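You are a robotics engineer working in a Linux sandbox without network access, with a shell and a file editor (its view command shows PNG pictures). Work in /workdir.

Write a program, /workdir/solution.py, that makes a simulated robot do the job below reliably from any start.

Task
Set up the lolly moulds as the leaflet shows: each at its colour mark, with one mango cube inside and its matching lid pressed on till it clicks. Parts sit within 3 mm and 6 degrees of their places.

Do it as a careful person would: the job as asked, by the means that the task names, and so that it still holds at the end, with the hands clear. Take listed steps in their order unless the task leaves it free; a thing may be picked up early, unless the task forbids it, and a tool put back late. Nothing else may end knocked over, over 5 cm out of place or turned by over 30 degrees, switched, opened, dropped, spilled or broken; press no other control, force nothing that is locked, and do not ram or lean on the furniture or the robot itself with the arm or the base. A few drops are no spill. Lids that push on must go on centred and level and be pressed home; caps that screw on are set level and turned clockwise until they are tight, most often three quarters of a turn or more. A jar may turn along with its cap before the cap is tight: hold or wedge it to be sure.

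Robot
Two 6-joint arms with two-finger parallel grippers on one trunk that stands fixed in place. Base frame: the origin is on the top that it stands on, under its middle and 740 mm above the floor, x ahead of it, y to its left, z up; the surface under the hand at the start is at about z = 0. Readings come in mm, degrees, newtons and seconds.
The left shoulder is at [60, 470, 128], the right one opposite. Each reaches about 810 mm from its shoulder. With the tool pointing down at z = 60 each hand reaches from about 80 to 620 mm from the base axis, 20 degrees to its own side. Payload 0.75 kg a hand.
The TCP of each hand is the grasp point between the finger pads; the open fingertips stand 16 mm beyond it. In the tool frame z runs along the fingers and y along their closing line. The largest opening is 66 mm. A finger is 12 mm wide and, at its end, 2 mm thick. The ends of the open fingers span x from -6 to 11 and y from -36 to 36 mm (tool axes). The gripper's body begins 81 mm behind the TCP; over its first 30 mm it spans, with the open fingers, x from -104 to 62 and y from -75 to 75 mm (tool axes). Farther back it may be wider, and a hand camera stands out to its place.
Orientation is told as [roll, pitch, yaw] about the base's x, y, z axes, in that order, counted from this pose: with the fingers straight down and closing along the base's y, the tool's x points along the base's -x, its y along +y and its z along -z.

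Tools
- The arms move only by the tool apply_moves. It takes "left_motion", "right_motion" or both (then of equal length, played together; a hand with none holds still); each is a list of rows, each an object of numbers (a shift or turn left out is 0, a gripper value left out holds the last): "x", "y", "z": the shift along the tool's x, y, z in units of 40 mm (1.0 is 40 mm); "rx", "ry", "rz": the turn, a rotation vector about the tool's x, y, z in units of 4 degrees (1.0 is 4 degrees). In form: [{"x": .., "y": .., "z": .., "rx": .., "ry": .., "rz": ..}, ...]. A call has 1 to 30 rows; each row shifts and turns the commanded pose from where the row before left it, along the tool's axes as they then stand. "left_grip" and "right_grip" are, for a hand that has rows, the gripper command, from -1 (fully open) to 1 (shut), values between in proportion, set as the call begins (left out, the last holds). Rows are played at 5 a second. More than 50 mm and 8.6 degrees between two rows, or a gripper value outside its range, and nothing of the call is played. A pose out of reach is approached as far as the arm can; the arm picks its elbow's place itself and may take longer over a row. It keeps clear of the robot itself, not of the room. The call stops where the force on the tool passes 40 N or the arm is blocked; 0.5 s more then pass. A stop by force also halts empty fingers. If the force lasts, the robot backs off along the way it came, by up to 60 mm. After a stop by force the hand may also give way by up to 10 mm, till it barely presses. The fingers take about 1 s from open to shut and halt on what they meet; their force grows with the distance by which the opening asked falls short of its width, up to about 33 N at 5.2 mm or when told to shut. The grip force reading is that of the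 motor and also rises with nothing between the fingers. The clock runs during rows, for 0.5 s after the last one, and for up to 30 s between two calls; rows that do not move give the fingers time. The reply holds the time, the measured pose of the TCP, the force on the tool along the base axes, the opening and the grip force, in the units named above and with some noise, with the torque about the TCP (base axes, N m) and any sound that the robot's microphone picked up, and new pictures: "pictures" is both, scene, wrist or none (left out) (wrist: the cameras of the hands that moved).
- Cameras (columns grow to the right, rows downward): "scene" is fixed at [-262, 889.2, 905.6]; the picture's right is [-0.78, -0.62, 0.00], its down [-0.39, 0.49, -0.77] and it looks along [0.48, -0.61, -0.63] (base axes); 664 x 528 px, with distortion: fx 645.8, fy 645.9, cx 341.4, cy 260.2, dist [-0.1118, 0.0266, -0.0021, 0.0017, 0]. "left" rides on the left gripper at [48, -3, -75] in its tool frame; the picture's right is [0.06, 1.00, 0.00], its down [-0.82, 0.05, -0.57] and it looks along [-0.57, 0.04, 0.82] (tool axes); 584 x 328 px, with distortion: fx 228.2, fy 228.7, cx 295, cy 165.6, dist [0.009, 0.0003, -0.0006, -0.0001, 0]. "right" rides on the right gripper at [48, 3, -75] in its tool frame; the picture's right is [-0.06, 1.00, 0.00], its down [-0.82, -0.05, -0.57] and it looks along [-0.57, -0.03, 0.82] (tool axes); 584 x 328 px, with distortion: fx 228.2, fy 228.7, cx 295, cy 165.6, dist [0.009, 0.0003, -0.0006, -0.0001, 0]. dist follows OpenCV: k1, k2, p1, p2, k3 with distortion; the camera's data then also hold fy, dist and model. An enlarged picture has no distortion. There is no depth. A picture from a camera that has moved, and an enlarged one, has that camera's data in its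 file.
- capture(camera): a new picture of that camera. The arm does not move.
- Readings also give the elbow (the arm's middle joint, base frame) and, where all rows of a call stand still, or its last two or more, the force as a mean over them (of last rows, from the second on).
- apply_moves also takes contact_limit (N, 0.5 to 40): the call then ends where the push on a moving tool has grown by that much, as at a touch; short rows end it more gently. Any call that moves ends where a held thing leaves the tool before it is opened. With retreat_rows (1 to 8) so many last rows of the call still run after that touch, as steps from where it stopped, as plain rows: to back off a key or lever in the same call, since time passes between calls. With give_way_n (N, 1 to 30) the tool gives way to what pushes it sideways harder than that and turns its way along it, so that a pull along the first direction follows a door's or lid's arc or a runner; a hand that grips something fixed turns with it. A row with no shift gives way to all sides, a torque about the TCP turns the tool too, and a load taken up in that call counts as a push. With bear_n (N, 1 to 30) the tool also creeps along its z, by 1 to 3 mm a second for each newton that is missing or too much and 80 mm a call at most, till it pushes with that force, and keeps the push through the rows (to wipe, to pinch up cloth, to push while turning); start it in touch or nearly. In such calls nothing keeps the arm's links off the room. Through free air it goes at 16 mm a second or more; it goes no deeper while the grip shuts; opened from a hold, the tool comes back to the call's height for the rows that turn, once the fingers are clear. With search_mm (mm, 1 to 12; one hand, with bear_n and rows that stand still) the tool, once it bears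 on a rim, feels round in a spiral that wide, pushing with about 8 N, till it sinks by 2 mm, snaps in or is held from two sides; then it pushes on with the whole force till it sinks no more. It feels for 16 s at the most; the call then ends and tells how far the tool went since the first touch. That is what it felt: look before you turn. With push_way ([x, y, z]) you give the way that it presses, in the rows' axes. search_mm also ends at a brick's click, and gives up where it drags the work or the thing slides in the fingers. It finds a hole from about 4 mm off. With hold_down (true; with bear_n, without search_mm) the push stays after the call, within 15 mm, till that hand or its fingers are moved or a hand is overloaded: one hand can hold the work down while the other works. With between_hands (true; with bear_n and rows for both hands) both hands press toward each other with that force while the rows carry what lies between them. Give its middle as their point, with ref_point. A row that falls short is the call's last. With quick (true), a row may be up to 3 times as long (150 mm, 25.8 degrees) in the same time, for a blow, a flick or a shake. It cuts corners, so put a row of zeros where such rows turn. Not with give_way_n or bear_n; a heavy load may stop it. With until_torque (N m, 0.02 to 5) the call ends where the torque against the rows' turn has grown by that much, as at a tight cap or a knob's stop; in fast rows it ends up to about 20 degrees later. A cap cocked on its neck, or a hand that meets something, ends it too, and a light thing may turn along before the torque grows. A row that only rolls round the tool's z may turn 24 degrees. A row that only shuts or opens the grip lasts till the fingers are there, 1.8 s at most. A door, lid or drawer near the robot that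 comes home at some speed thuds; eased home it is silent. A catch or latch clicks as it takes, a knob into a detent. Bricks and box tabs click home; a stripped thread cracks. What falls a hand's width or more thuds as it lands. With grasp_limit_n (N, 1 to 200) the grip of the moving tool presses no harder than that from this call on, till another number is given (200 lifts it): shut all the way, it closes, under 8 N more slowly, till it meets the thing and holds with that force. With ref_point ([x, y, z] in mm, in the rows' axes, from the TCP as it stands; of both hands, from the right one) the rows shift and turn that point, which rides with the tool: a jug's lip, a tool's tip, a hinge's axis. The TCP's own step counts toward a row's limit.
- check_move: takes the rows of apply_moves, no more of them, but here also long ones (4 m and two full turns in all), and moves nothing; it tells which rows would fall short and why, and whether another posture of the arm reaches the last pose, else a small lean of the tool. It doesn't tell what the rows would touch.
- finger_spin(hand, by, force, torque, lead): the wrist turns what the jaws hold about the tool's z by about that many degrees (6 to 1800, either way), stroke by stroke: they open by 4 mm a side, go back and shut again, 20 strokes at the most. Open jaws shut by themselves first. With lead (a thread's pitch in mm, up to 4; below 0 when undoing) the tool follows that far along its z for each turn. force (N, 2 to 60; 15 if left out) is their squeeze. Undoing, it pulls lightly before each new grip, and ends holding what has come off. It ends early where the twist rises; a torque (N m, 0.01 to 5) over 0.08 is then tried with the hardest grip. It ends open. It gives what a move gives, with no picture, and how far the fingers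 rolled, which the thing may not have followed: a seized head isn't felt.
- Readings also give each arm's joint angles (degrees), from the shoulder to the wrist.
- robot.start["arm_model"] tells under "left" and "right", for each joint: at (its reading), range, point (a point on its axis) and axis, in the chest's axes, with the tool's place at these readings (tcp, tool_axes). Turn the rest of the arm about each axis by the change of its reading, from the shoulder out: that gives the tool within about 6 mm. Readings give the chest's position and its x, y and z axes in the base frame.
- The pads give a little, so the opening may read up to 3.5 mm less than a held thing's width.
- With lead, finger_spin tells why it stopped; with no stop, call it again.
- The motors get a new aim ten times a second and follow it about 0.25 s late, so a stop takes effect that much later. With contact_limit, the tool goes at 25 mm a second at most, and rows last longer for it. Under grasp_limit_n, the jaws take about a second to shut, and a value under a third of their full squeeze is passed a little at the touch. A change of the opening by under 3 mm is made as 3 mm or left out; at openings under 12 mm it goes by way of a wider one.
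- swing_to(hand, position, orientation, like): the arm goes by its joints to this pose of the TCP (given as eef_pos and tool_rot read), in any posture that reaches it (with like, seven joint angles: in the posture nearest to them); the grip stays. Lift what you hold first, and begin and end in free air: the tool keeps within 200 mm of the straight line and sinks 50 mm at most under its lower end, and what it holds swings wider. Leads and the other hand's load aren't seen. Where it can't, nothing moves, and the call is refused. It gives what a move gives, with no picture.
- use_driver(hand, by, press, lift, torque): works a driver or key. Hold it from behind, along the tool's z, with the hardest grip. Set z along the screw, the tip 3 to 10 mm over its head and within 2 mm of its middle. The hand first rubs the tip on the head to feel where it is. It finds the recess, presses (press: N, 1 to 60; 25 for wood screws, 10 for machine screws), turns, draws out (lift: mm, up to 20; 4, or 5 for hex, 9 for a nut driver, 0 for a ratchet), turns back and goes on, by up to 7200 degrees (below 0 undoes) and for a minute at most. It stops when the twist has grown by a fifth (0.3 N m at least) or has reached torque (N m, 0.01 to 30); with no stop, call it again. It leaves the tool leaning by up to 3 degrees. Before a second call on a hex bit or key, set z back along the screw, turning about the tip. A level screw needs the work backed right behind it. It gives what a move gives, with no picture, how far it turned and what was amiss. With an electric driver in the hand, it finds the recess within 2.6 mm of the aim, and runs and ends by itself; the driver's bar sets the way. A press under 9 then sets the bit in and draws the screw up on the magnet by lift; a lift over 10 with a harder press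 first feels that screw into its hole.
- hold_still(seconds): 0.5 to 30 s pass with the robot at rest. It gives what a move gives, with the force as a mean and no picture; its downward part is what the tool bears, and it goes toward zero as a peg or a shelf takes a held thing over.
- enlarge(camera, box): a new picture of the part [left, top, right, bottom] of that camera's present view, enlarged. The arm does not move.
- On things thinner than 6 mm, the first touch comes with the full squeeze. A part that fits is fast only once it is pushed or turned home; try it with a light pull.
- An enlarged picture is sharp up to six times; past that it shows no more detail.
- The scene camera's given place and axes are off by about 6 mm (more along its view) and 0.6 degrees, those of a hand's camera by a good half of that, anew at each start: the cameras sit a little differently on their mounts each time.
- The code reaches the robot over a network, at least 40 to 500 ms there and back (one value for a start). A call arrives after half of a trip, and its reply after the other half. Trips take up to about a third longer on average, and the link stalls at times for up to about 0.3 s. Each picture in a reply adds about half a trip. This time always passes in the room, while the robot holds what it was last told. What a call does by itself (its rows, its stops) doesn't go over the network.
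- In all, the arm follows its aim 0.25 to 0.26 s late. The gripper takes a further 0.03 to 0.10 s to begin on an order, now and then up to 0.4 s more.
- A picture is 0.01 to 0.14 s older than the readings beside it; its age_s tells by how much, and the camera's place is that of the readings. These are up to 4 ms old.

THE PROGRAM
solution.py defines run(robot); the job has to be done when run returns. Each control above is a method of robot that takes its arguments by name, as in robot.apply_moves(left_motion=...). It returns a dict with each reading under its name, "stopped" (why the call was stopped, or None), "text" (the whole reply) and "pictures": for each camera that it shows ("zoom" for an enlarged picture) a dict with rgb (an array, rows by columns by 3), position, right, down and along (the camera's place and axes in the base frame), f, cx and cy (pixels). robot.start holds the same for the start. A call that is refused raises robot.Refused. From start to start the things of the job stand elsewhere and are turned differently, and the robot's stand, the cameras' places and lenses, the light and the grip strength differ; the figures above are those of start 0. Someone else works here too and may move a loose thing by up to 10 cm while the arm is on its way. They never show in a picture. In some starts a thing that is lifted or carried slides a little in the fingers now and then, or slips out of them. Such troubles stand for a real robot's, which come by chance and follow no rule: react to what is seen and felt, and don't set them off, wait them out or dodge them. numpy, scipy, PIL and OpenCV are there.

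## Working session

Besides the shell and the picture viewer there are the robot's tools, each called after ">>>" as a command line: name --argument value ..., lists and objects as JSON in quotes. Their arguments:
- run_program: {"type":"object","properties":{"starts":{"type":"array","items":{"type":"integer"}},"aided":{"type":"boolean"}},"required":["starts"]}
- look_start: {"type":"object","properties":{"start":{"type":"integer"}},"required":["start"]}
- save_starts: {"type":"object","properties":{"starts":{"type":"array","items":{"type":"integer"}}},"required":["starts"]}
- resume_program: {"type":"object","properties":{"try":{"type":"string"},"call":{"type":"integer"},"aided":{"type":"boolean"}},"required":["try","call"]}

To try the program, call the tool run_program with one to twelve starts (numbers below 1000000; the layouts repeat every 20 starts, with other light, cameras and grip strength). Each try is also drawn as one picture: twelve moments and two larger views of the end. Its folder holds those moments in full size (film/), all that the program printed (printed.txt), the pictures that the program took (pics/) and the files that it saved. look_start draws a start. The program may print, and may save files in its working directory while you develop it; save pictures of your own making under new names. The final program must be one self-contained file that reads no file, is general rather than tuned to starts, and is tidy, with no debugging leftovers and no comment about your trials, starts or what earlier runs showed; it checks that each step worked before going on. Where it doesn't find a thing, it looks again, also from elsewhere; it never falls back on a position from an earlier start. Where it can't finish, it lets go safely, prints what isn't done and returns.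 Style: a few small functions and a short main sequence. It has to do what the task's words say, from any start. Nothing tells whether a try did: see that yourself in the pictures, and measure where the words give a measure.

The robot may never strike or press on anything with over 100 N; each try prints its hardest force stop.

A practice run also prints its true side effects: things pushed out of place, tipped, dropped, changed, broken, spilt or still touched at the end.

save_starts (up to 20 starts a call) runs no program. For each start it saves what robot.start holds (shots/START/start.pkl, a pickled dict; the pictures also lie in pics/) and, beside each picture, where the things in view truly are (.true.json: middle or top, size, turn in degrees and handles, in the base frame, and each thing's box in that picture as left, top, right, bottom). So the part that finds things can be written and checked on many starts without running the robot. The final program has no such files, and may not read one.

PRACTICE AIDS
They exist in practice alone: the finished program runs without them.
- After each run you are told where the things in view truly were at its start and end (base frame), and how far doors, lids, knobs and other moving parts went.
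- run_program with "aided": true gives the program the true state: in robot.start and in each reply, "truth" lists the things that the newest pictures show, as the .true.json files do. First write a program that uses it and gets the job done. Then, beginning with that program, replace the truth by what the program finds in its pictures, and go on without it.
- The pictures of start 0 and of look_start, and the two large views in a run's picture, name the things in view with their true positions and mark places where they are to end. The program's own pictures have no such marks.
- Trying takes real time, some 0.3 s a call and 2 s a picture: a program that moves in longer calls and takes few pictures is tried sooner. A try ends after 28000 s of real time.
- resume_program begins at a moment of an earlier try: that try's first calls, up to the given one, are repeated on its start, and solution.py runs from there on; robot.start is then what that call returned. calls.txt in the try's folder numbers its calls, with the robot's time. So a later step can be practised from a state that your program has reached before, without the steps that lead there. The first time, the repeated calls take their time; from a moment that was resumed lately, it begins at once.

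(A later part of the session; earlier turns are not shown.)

View /tmp/m0.png

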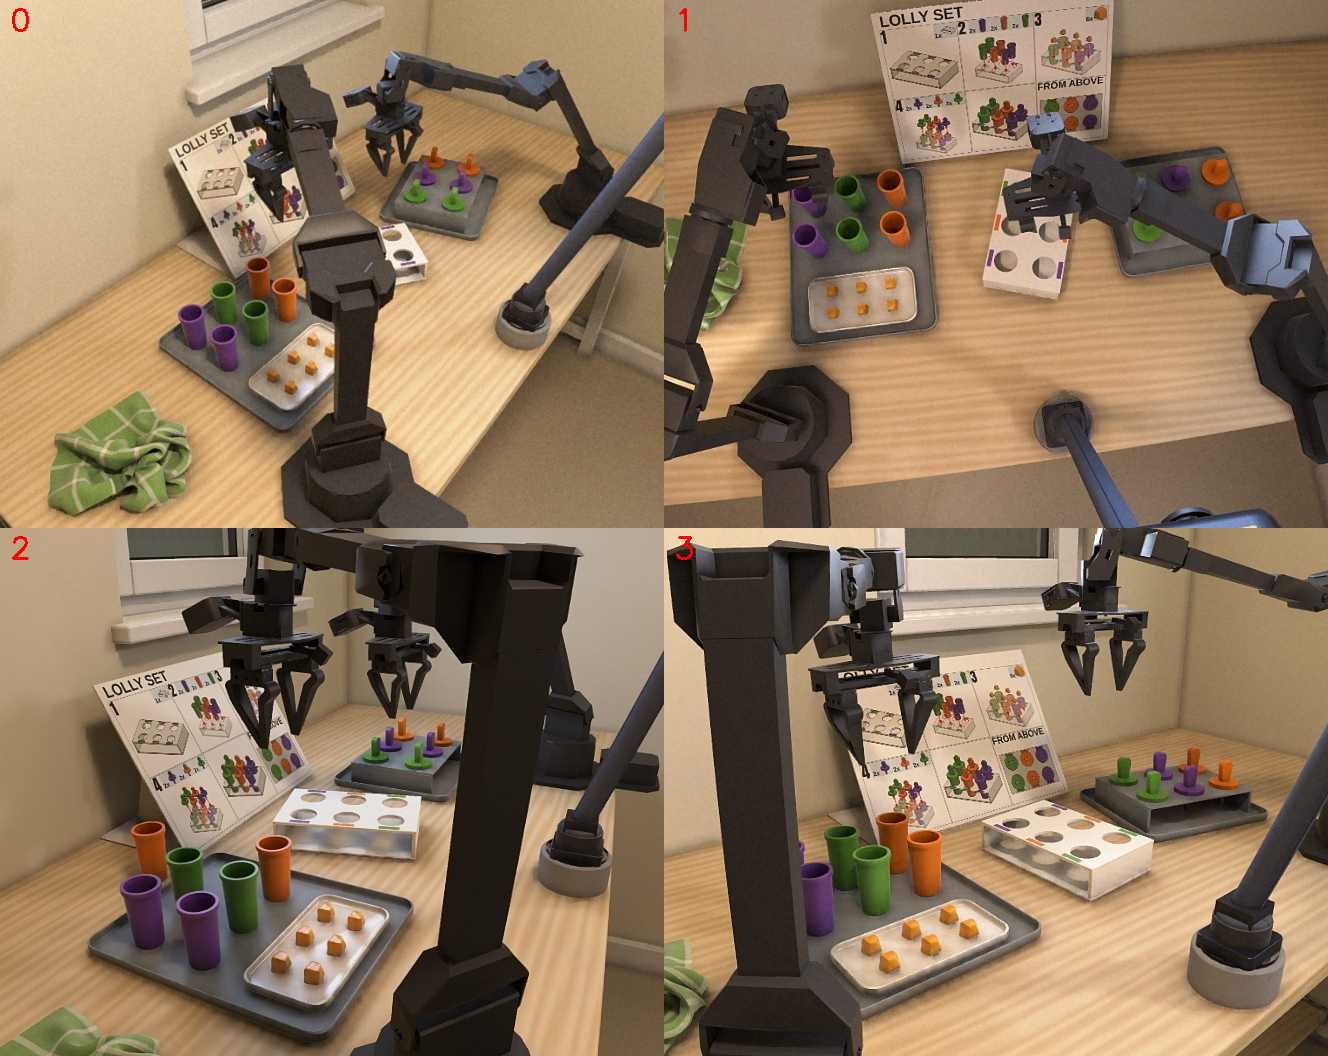

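View /tmp/m1.png

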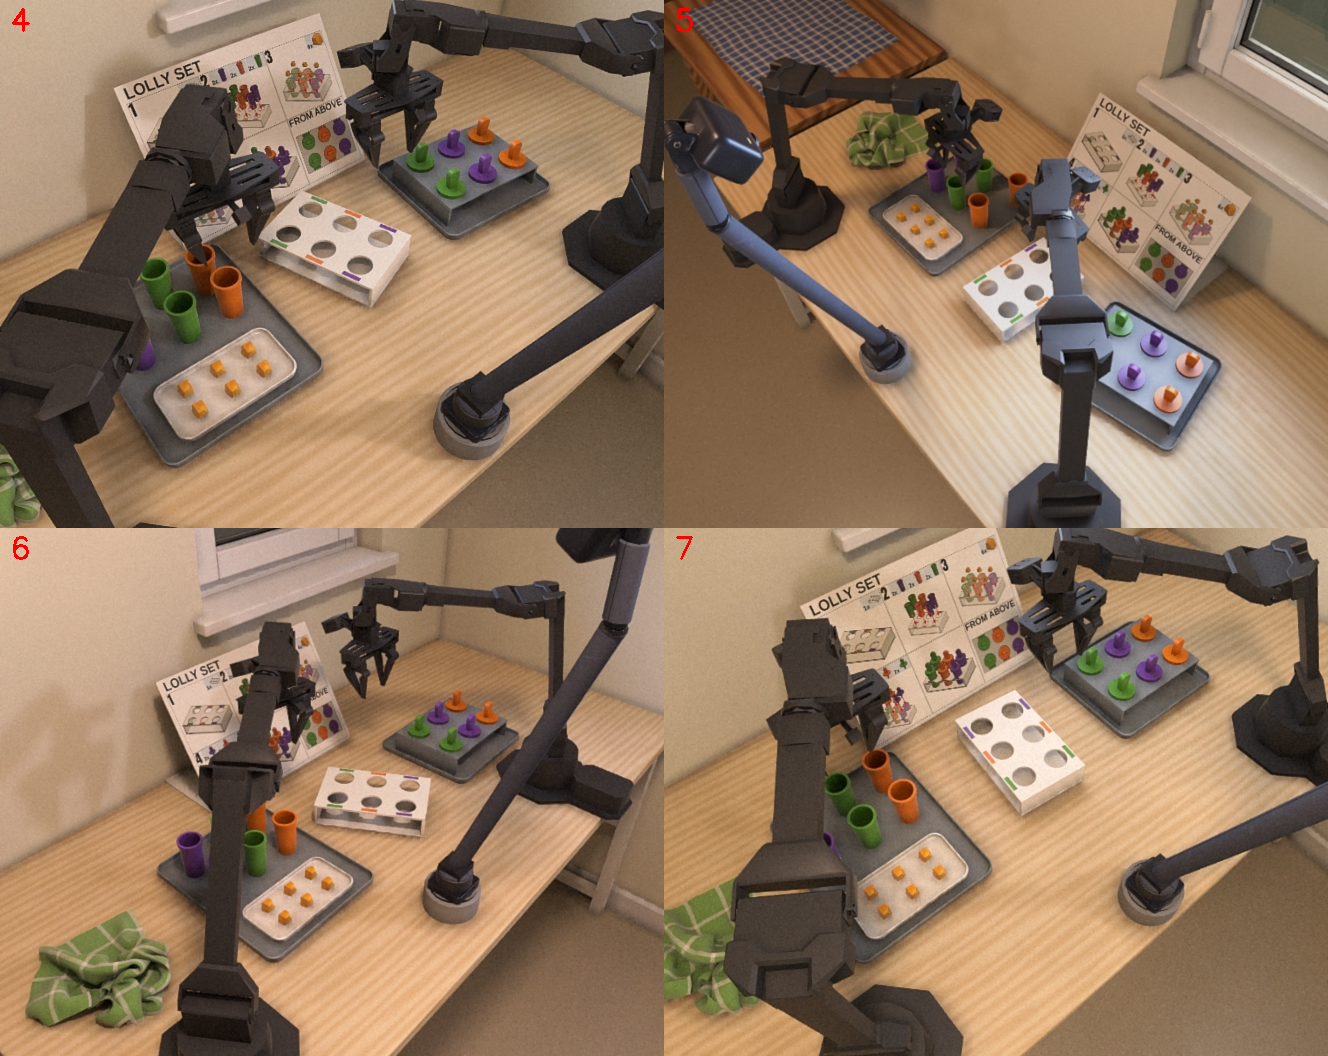

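View /tmp/m2.png

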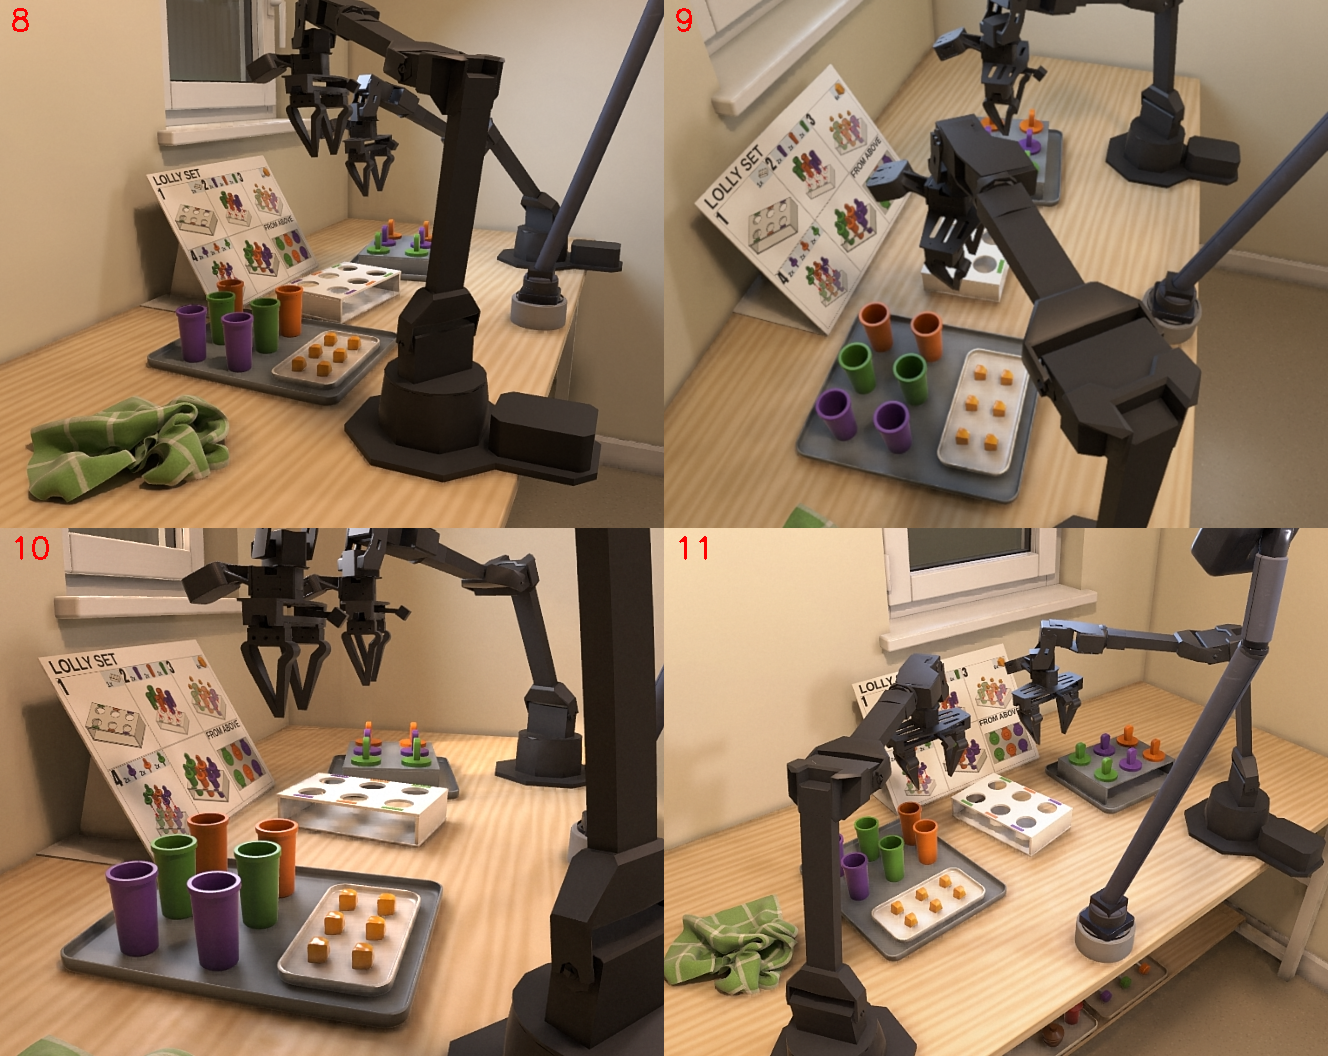

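View /tmp/m3.png

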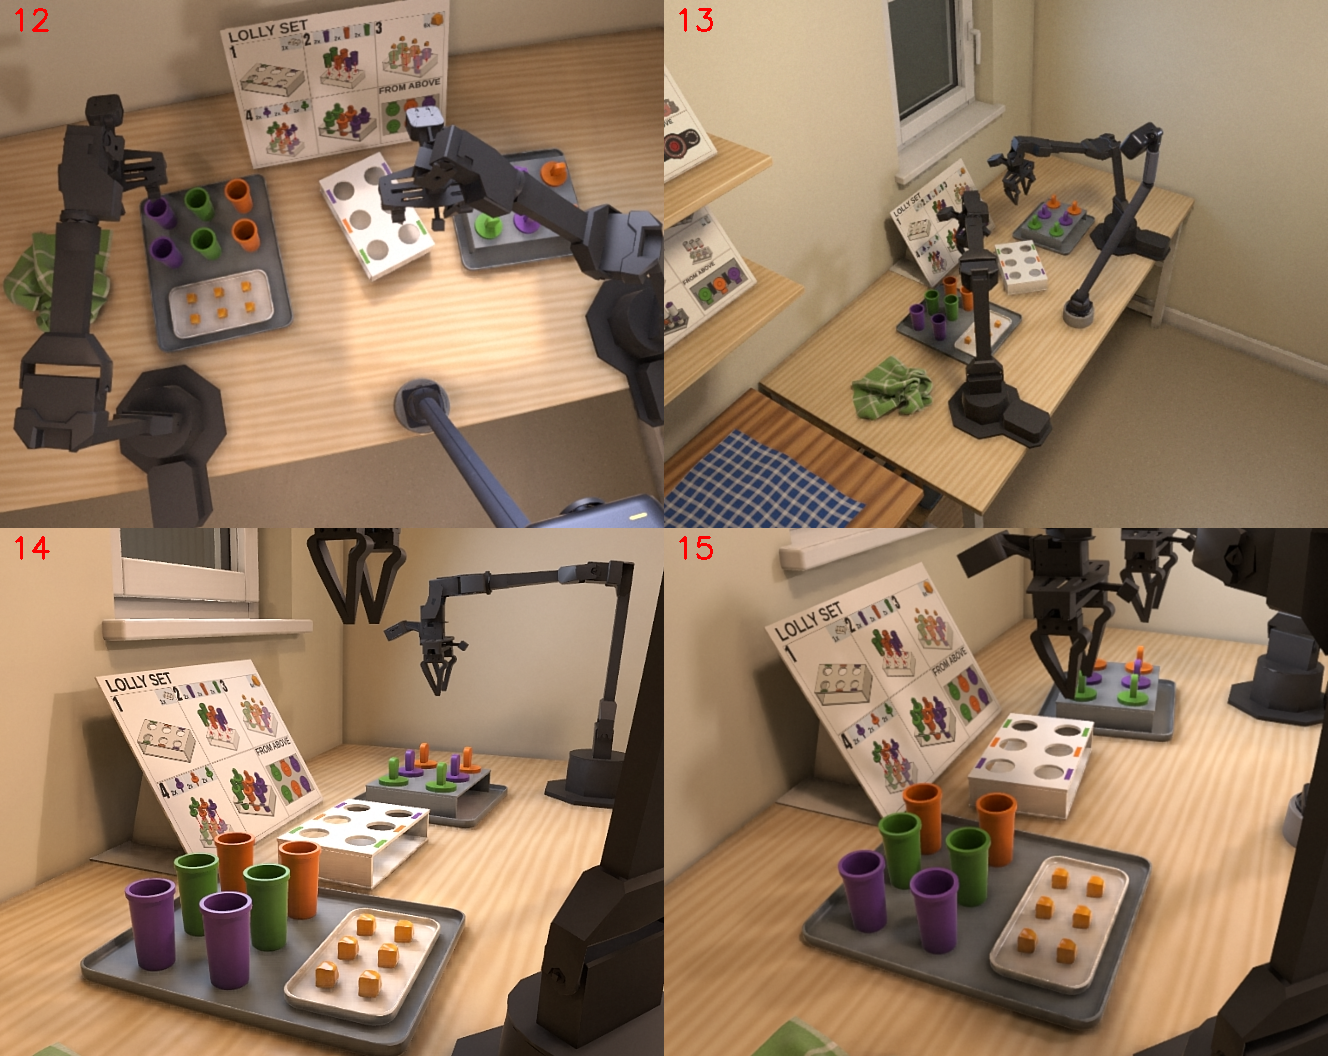

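View /tmp/m4.png

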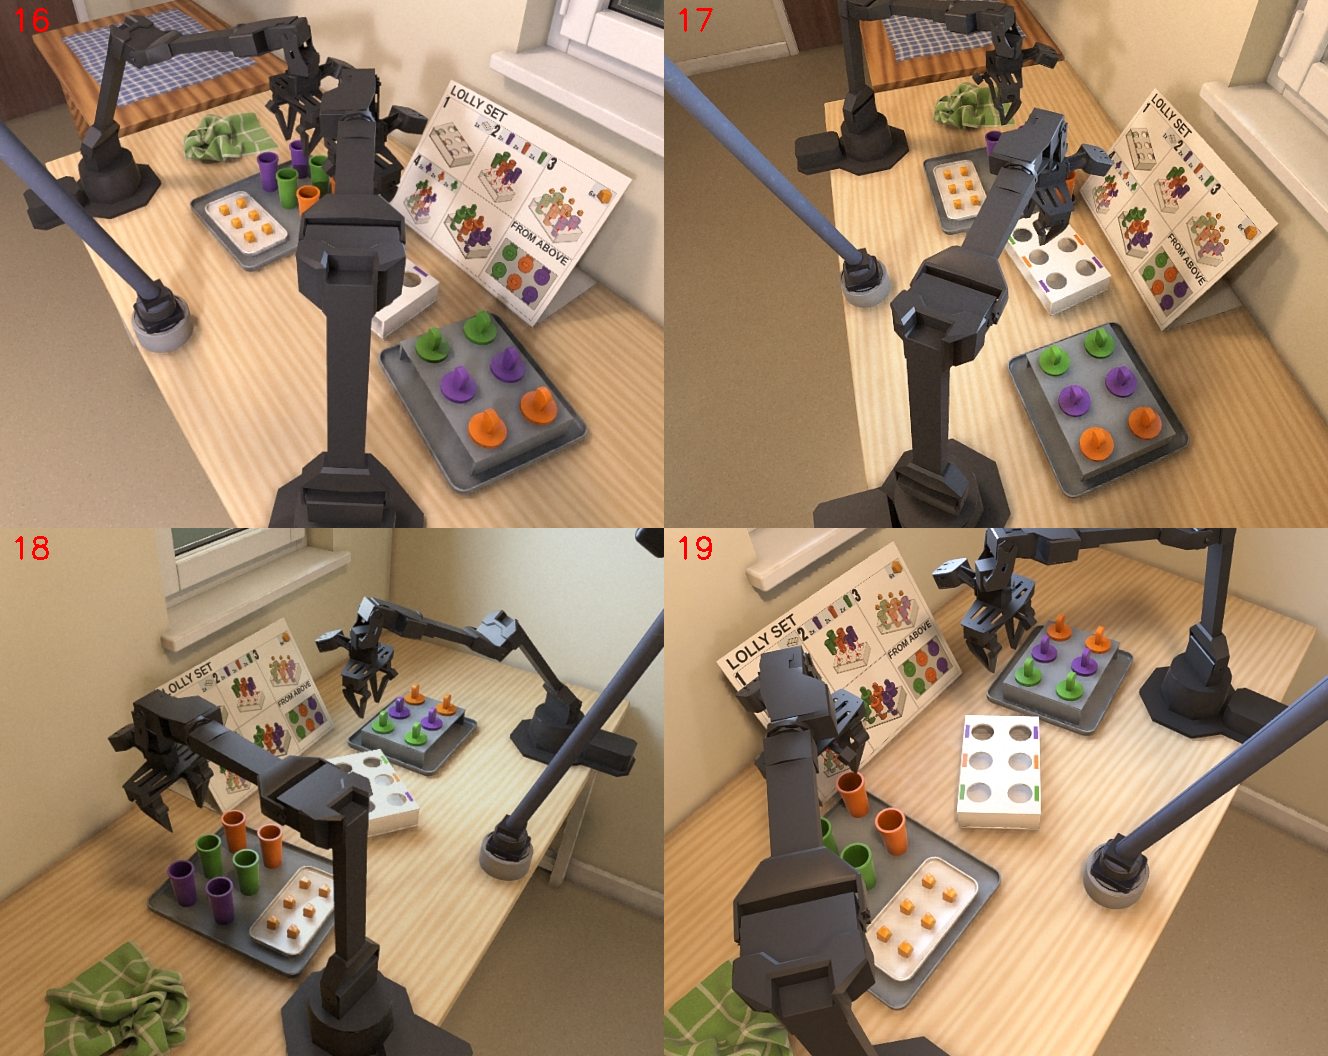

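```bash
cd /workdir; python3 -c "
import cv2,numpy as np
for g in range(2):
    rows=[]
    for s in range(g*4+1,g*4+5):
        rows.append(np.hstack([cv2.imread(f'shots/{s}/pics/000_right.png'),cv2.imread(f'shots/{s}/pics/000_left.png')]))
    cv2.imwrite(f'/tmp/w{g}.png',np.vstack(rows))
"
cat > solution.py <<'E'
def run(robot):
    r = robot.enlarge(camera="scene", box=[200, 0, 460, 170])
    print(r["text"])
    print({k:(v if k!='pictures' else list(v)) for k,v in r.items()})
    r = robot.enlarge(camera="scene", box=[360, 70, 460, 150])
    r = robot.enlarge(camera="scene", box=[450, 140, 600, 280])
    r = robot.enlarge(camera="scene", box=[300, 160, 430, 310])
    r = robot.enlarge(camera="scene", box=[120, 160, 280, 340])
    r = robot.enlarge(camera="right", box=[150, 0, 450, 200])
    p = r["pictures"]["zoom"]
    print({k:(v if k!='rgb' else v.shape) for k,v in p.items()})
    print(dir(robot))
E
```

```text
(no output)
```

>>> run_program --starts '[1]' --aided true

```text
start 1: the program ran to its end; ended at 2 s after 6 calls; force stops 0; side effects: none; picture: runs/002_start1/film.png
truly, at the start (base frame, mm): lolly stand middle [352.0, 3.0, 26.0], turned 162.0 degrees; lolly mould middle [383.0, 330.0, 45.0], turned -90.0 degrees; mango cube middle [250.0, 385.0, 17.0], turned -90.0 degrees; lolly mould middle [468.0, 330.0, 45.0], turned -90.0 degrees; mango cube middle [292.0, 385.0, 17.0], turned -90.0 degrees; lolly mould middle [383.0, 250.0, 45.0], turned -90.0 degrees; mango cube middle [250.0, 330.0, 17.0], turned -90.0 degrees; lolly mould middle [468.0, 250.0, 45.0], turned -90.0 degrees; mango cube middle [292.0, 330.0, 17.0], turned -90.0 degrees; lolly mould middle [383.0, 410.0, 45.0], turned -90.0 degrees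; mango cube middle [250.0, 275.0, 17.0], turned -90.0 degrees; lolly mould middle [468.0, 410.0, 45.0], turned -90.0 degrees; mango cube middle [292.0, 275.0, 17.0], turned -90.0 degrees; stick lid middle [412.0, -204.0, 55.0], turned -88.0 degrees; stick lid middle [322.0, -207.0, 55.0], turned -88.0 degrees; stick lid middle [418.0, -364.0, 55.0], turned -88.0 degrees
truly, at the end (base frame, mm): lolly stand middle [352.0, 3.0, 26.0], turned 162.0 degrees; lolly mould middle [383.0, 330.0, 45.0], turned -90.0 degrees; mango cube middle [250.0, 385.0, 17.0], turned -90.0 degrees; lolly mould middle [468.0, 330.0, 45.0], turned -90.0 degrees; mango cube middle [292.0, 385.0, 17.0], turned -90.0 degrees; lolly mould middle [383.0, 250.0, 45.0], turned -90.0 degrees; mango cube middle [250.0, 330.0, 17.0], turned -90.0 degrees; lolly mould middle [468.0, 250.0, 45.0], turned -90.0 degrees; mango cube middle [292.0, 330.0, 17.0], turned -90.0 degrees; lolly mould middle [383.0, 410.0, 45.0], turned -90.0 degrees; mango cube middle [250.0, 275.0, 17.0], turned -90.0 degrees; lolly mould middle [468.0, 410.0, 45.0], turned -90.0 degrees; mango cube middle [292.0, 275.0, 17.0], turned -90.0 degrees; stick lid middle [412.0, -204.0, 55.0], turned -88.0 degrees; stick lid middle [322.0, -207.0, 55.0], turned -88.0 degrees; stick lid middle [418.0, -364.0, 55.0], turned -88.0 degrees
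8.0, 330.0, 45.0], 'size': [48.0, 48.0, 82.0], 'yaw': -90.0, 'tilt': 0, 'foot_top_z': [4.0, 86.0]}, {'name': 'mango cube', 'centre': [292.0, 385.0, 17.0], 'size': [22.0, 19.0, 20.0], 'yaw': -90.0, 'tilt': 3, 'foot_top_z': [7.0, 28.0]}, {'name': 'lolly mould', 'centre': [383.0, 250.0, 45.0], 'size': [48.0, 48.0, 82.0], 'yaw': -90.0, 'tilt': 0, 'foot_top_z': [4.0, 86.0]}, {'name': 'mango cube', 'centre': [250.0, 330.0, 17.0], 'size': [22.0, 19.0, 20.0], 'yaw': -90.0, 'tilt': 3, 'foot_top_z': [7.0, 28.0]}, {'name': 'lolly mould', 'centre': [468.0, 250.0, 45.0], 'size': [48.0, 48.0, 82.0], 'yaw': -90.0, 'tilt': 0, 'foot_top_z': [4.0, 86.0]}, {'name': 'mango cube', 'centre': [292.0, 330.0, 17.0], 'size': [22.0, 19.0, 20.0], 'yaw': -90.0, 'tilt': 3, 'foot_top_z': [7.0, 28.0]}, {'name': 'lolly mould', 'centre': [383.0, 410.0, 45.0], 'size': [48.0, 48.0, 82.0], 'yaw': -90.0, 'tilt': 0, 'foot_top_z': [4.0, 86.0]}, {'name': 'mango cube', 'centre': [250.0, 275.0, 17.0], 'size': [22.0, 19.0, 20.0], 'yaw': -90.0, 'tilt': 3, 'foot_top_z': [7.0, 28.0]}, {'name': 'lolly mould', 'centre': [468.0, 410.0, 45.0], 'size': [48.0, 48.0, 82.0], 'yaw': -90.0, 'tilt': 0, 'foot_top_z': [4.0, 86.0]}, {'name': 'mango cube', 'centre': [292.0, 275.0, 17.0], 'size': [22.0, 19.0, 20.0], 'yaw': -90.0, 'tilt': 3, 'foot_top_z': [7.0, 28.0]}, {'name': 'stick lid', 'centre': [412.0, -204.0, 55.0], 'size': [54.0, 54.0, 85.0], 'yaw': -88.0, 'tilt': 0, 'foot_top_z': [12.0, 97.0]}, {'name': 'stick lid', 'centre': [322.0, -207.0, 55.0], 'size': [54.0, 54.0, 85.0], 'yaw': -88.0, 'tilt': 0, 'foot_top_z': [12.0, 97.0]}, {'name': 'stick lid', 'centre': [418.0, -364.0, 55.0], 'size': [54.0, 54.0, 85.0], 'yaw': -88.0, 'tilt': 0, 'foot_top_z': [12.0, 97.0]}], 'pictures': ['zoom']}
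{'position': array([242.1,  -9.6, 302.8]), 'right': array([ 0.0576,  0.9983, -0.013 ]), 'down': array([ 0.8198, -0.0399,  0.5713]), 'along': array([ 0.5698, -0.0436, -0.8207]), 'f': 376.9, 'cx': 283.7, 'cy': 270.6, 'age_s': 0.043, 'rgb': (327, 584, 3)}
['Refused', '__class__', '__copy__', '__deepcopy__', '__delattr__', '__dict__', '__dir__', '__doc__', '__eq__', '__firstlineno__', '__format__', '__ge__', '__getattr__', '__getattribute__', '__getstate__', '__gt__', '__hash__', '__init__', '__init_subclass__', '__le__', '__lt__', '__module__', '__ne__', '__new__', '__reduce__', '__reduce_ex__', '__repr__', '__setattr__', '__sizeof__', '__static_attributes__', '__str__', '__subclasshook__', '__weakref__', '_answer', '_n', 'start']
```

View /tmp/w0.png

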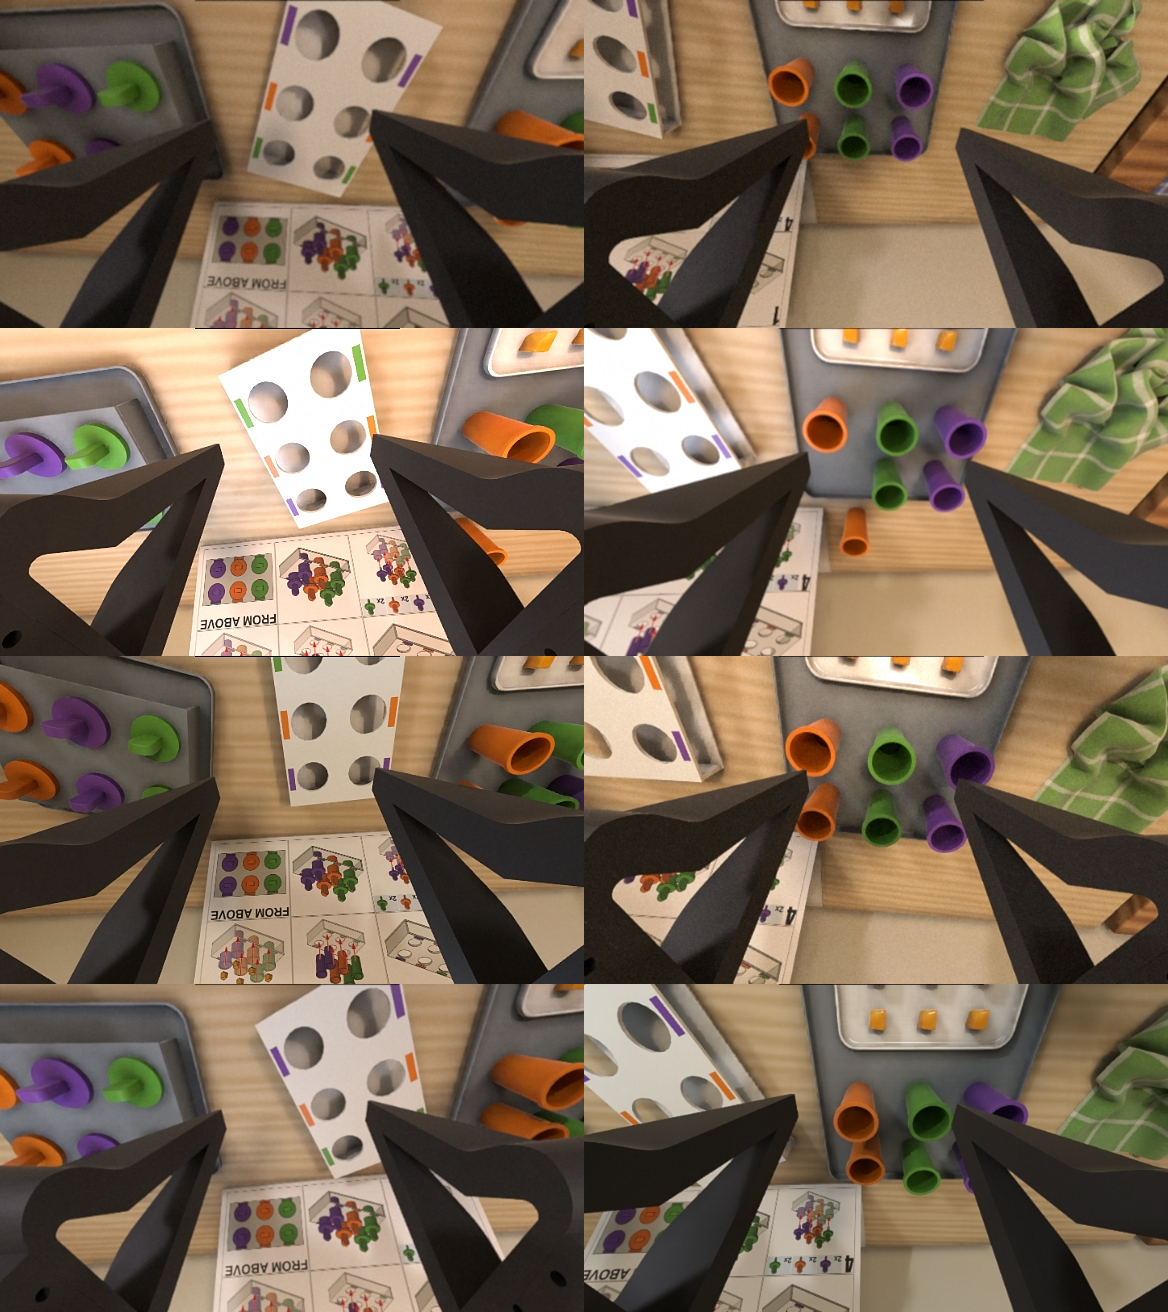

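```bash
cd /workdir; ls -R runs/002_start1; cat runs/002_start1/calls.txt; head -c 1500 runs/002_start1/printed.txt; python3 -c "
import cv2,glob,numpy as np
fs=sorted(glob.glob('runs/002_start1/pics/*zoom*.png'))
print(fs,[cv2.imread(f).shape for f in fs])
ims=[cv2.imread(f) for f in fs]
H=max(i.shape[0] for i in ims);W=max(i.shape[1] for i in ims)
ims=[cv2.copyMakeBorder(i,0,H-i.shape[0],0,W-i.shape[1],0) for i in ims]
cv2.imwrite('/tmp/z.png',np.vstack([np.hstack(ims[0:2]),np.hstack(ims[2:4]),np.hstack(ims[4:6])]))
"
```

```text
runs/002_start1:
calls.txt
film
film.png
pics
printed.txt
solution.py

runs/002_start1/film:
00_0s.png
01_0s.png
02_0s.png
03_0s.png
04_0s.png
05_0s.png
06_2s.png
07_2s.png
08_2s.png
09_2s.png
10_2s.png
11_2s.png

runs/002_start1/pics:
000_left.json
000_left.png
000_right.json
000_right.png
000_scene.json
000_scene.png
001_zoom.json
001_zoom.png
002_zoom.json
002_zoom.png
003_zoom.json
003_zoom.png
004_zoom.json
004_zoom.png
005_zoom.json
005_zoom.png
006_zoom.json
006_zoom.png
1 0.1 s enlarge
2 0.4 s enlarge
3 0.7 s enlarge
4 1.1 s enlarge
5 1.4 s enlarge
6 1.8 s enlarge
2.49 times; it has an f, cx and cy of its own
{'stopped': None, 'text': '2.49 times; it has an f, cx and cy of its own', '2.49 times; it has an f, cx and cy of its own': '', 'truth': [{'name': 'lolly stand', 'centre': [352.0, 3.0, 26.0], 'size': [224.0, 140.0, 52.0], 'yaw': 162.0, 'tilt': 0, 'foot_top_z': [0.0, 52.0]}, {'name': 'lolly mould', 'centre': [383.0, 330.0, 45.0], 'size': [48.0, 48.0, 82.0], 'yaw': -90.0, 'tilt': 0, 'foot_top_z': [4.0, 86.0]}, {'name': 'mango cube', 'centre': [250.0, 385.0, 17.0], 'size': [22.0, 19.0, 20.0], 'yaw': -90.0, 'tilt': 3, 'foot_top_z': [7.0, 28.0]}, {'name': 'lolly mould', 'centre': [468.0, 330.0, 45.0], 'size': [48.0, 48.0, 82.0], 'yaw':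 -90.0, 'tilt': 0, 'foot_top_z': [4.0, 86.0]}, {'name': 'mango cube', 'centre': [292.0, 385.0, 17.0], 'size': [22.0, 19.0, 20.0], 'yaw': -90.0, 'tilt': 3, 'foot_top_z': [7.0, 28.0]}, {'name': 'lolly mould', 'centre': [383.0, 250.0, 45.0], 'size': [48.0, 48.0, 82.0], 'yaw': -90.0, 'tilt': 0, 'foot_top_z': [4.0, 86.0]}, {'name': 'mango cube', 'centre': [250.0, 330.0, 17.0], 'size': [22.0, 19.0, 20.0], 'yaw': -90.0, 'tilt': 3, 'foot_top_z': [7.0, 28.0]}, {'name': 'lolly mould', 'centre': [468.0, 250.0, 45.0], 'size': [48.0, 48.0, 82.0], 'yaw': -90.0, 'tilt': 0, 'foot_top_z': [4.0, 86.0]}, {'name': 'mango cube', 'centre': [292.0, 330.0, 17.0], 'size': [22.0, 19.0, 20.0], 'yaw': -90.0, 'tilt': 3, 'foot_top_z': [7.0, 28.0]}, {'name': 'lolly mould', 'centre': [383.0, 410.0, 45.0], 'size': [48.0, 48.0, 82.0], 'ya['runs/002_start1/pics/001_zoom.png', 'runs/002_start1/pics/002_zoom.png', 'runs/002_start1/pics/003_zoom.png', 'runs/002_start1/pics/004_zoom.png', 'runs/002_start1/pics/005_zoom.png', 'runs/002_start1/pics/006_zoom.png'] [(524, 664, 3), (524, 664, 3), (524, 664, 3), (524, 664, 3), (524, 664, 3), (327, 584, 3)]
```

View /tmp/z.png

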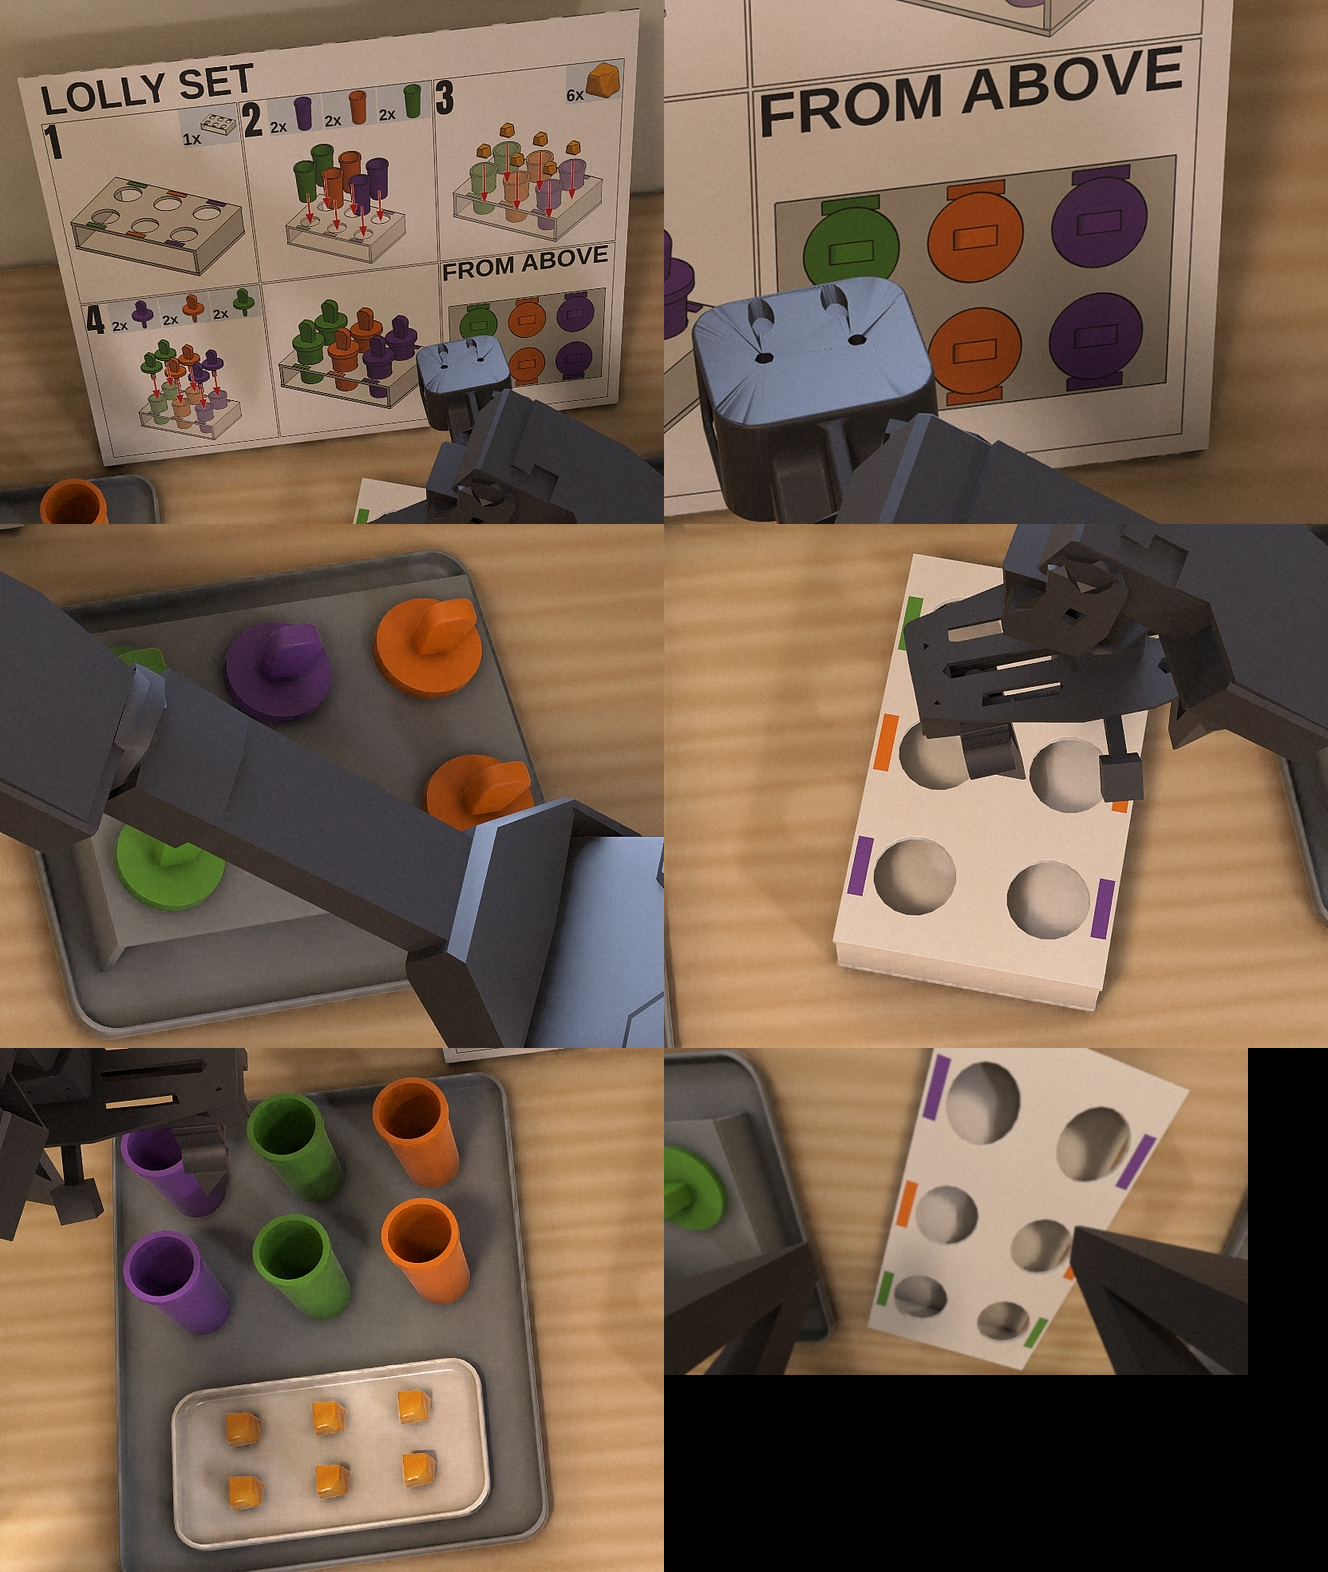

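View /workdir/runs/002_start1/film.png

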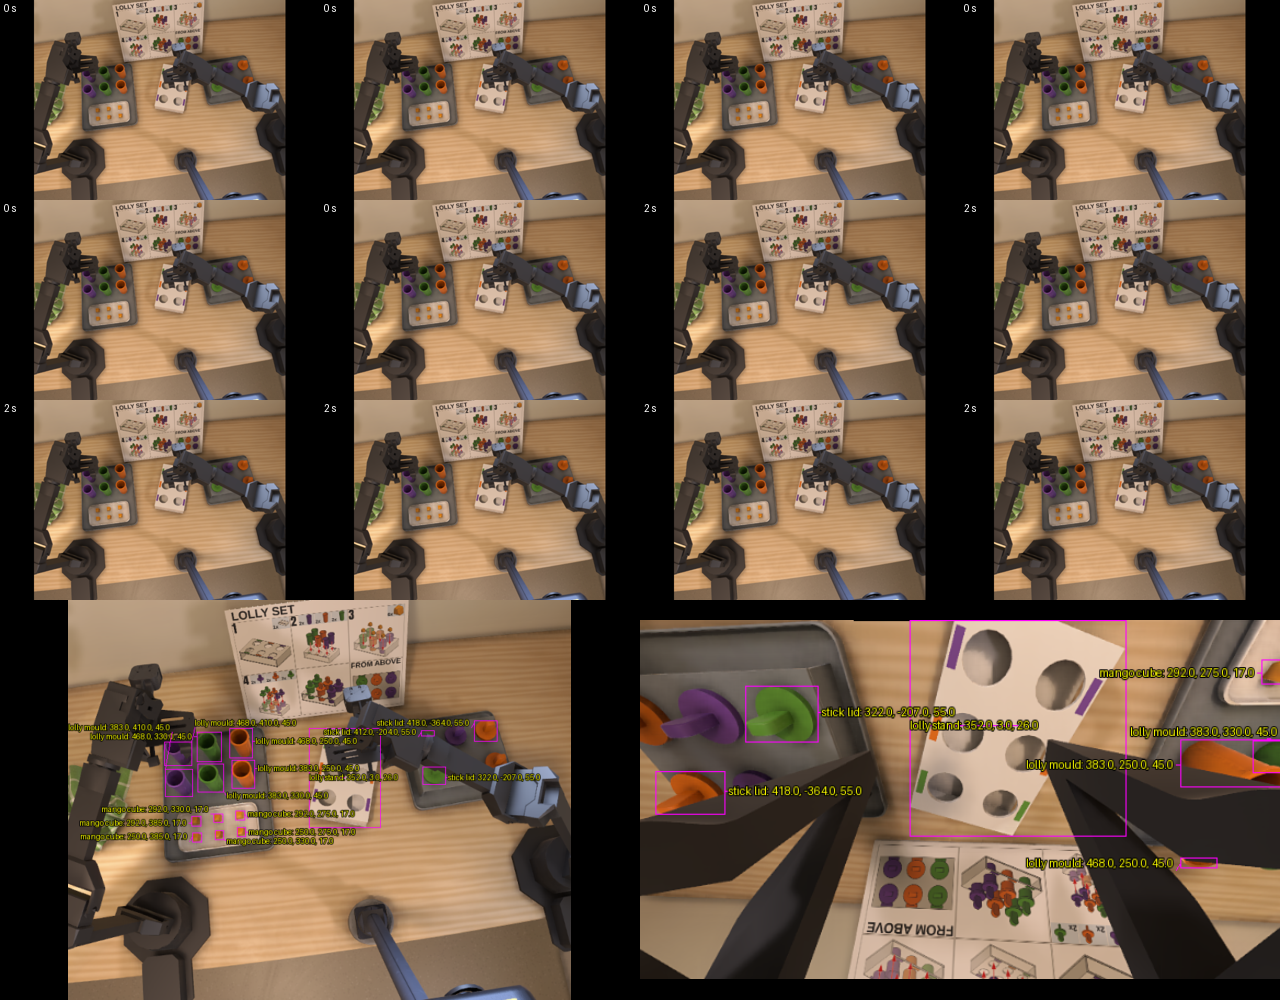

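```bash
cd /workdir; cat > solution.py <<'E'
import numpy as np
def show(r,h):
    print(r['t'], r[h+'_eef_pos'], r[h+'_tool_rot'], r[h+'_ft_force'], r[h+'_width'], r[h+'_gripper_force'], r[h+'_joint angles'], r['stopped'])
def run(robot):
    for box in ([370,85,490,180],[360,205,480,280],[160,345,290,470],[320,370,430,480],[270,255,440,370],[230,0,430,140]):
        robot.enlarge(camera="scene", box=box)
    show(robot.start,'right')
    r=robot.apply_moves(right_motion=[{}]*2); show(r,'right'); print(r['text'])
    r=robot.apply_moves(right_motion=[{}]*2); show(r,'right')
    for i in range(4):
        r=robot.apply_moves(right_motion=[{'y':0.05}]); show(r,'right')
    for i in range(4):
        r=robot.apply_moves(right_motion=[{'y':-0.05}]); show(r,'right')
    for i in range(4):
        r=robot.apply_moves(right_motion=[{'x':0.05}]); show(r,'right')
    for i in range(4):
        r=robot.apply_moves(right_motion=[{'x':-0.05}]); show(r,'right')
    for i in range(4):
        r=robot.apply_moves(right_motion=[{'z':0.05}]); show(r,'right')
    for i in range(4):
        r=robot.apply_moves(right_motion=[{'z':-0.05}]); show(r,'right')
    r=robot.apply_moves(right_motion=[{'y':0.5}]*4); show(r,'right')
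    r=robot.hold_still(seconds=1); show(r,'right')
    r=robot.apply_moves(right_motion=[{'y':-0.5}]*4); show(r,'right')
    r=robot.hold_still(seconds=1); show(r,'right')
    r=robot.apply_moves(right_motion=[{'rz':2}]*11); show(r,'right')
    robot.enlarge(camera="scene", box=[370,85,490,180])
    r=robot.apply_moves(right_motion=[{}]*6,right_grip=1,pictures='wrist'); show(r,'right')
    robot.enlarge(camera="scene", box=[370,85,490,180])
    r=robot.check_move(right_motion=[{'x':-10}]); print(r['text'])
E
```

```text
(no output)
```

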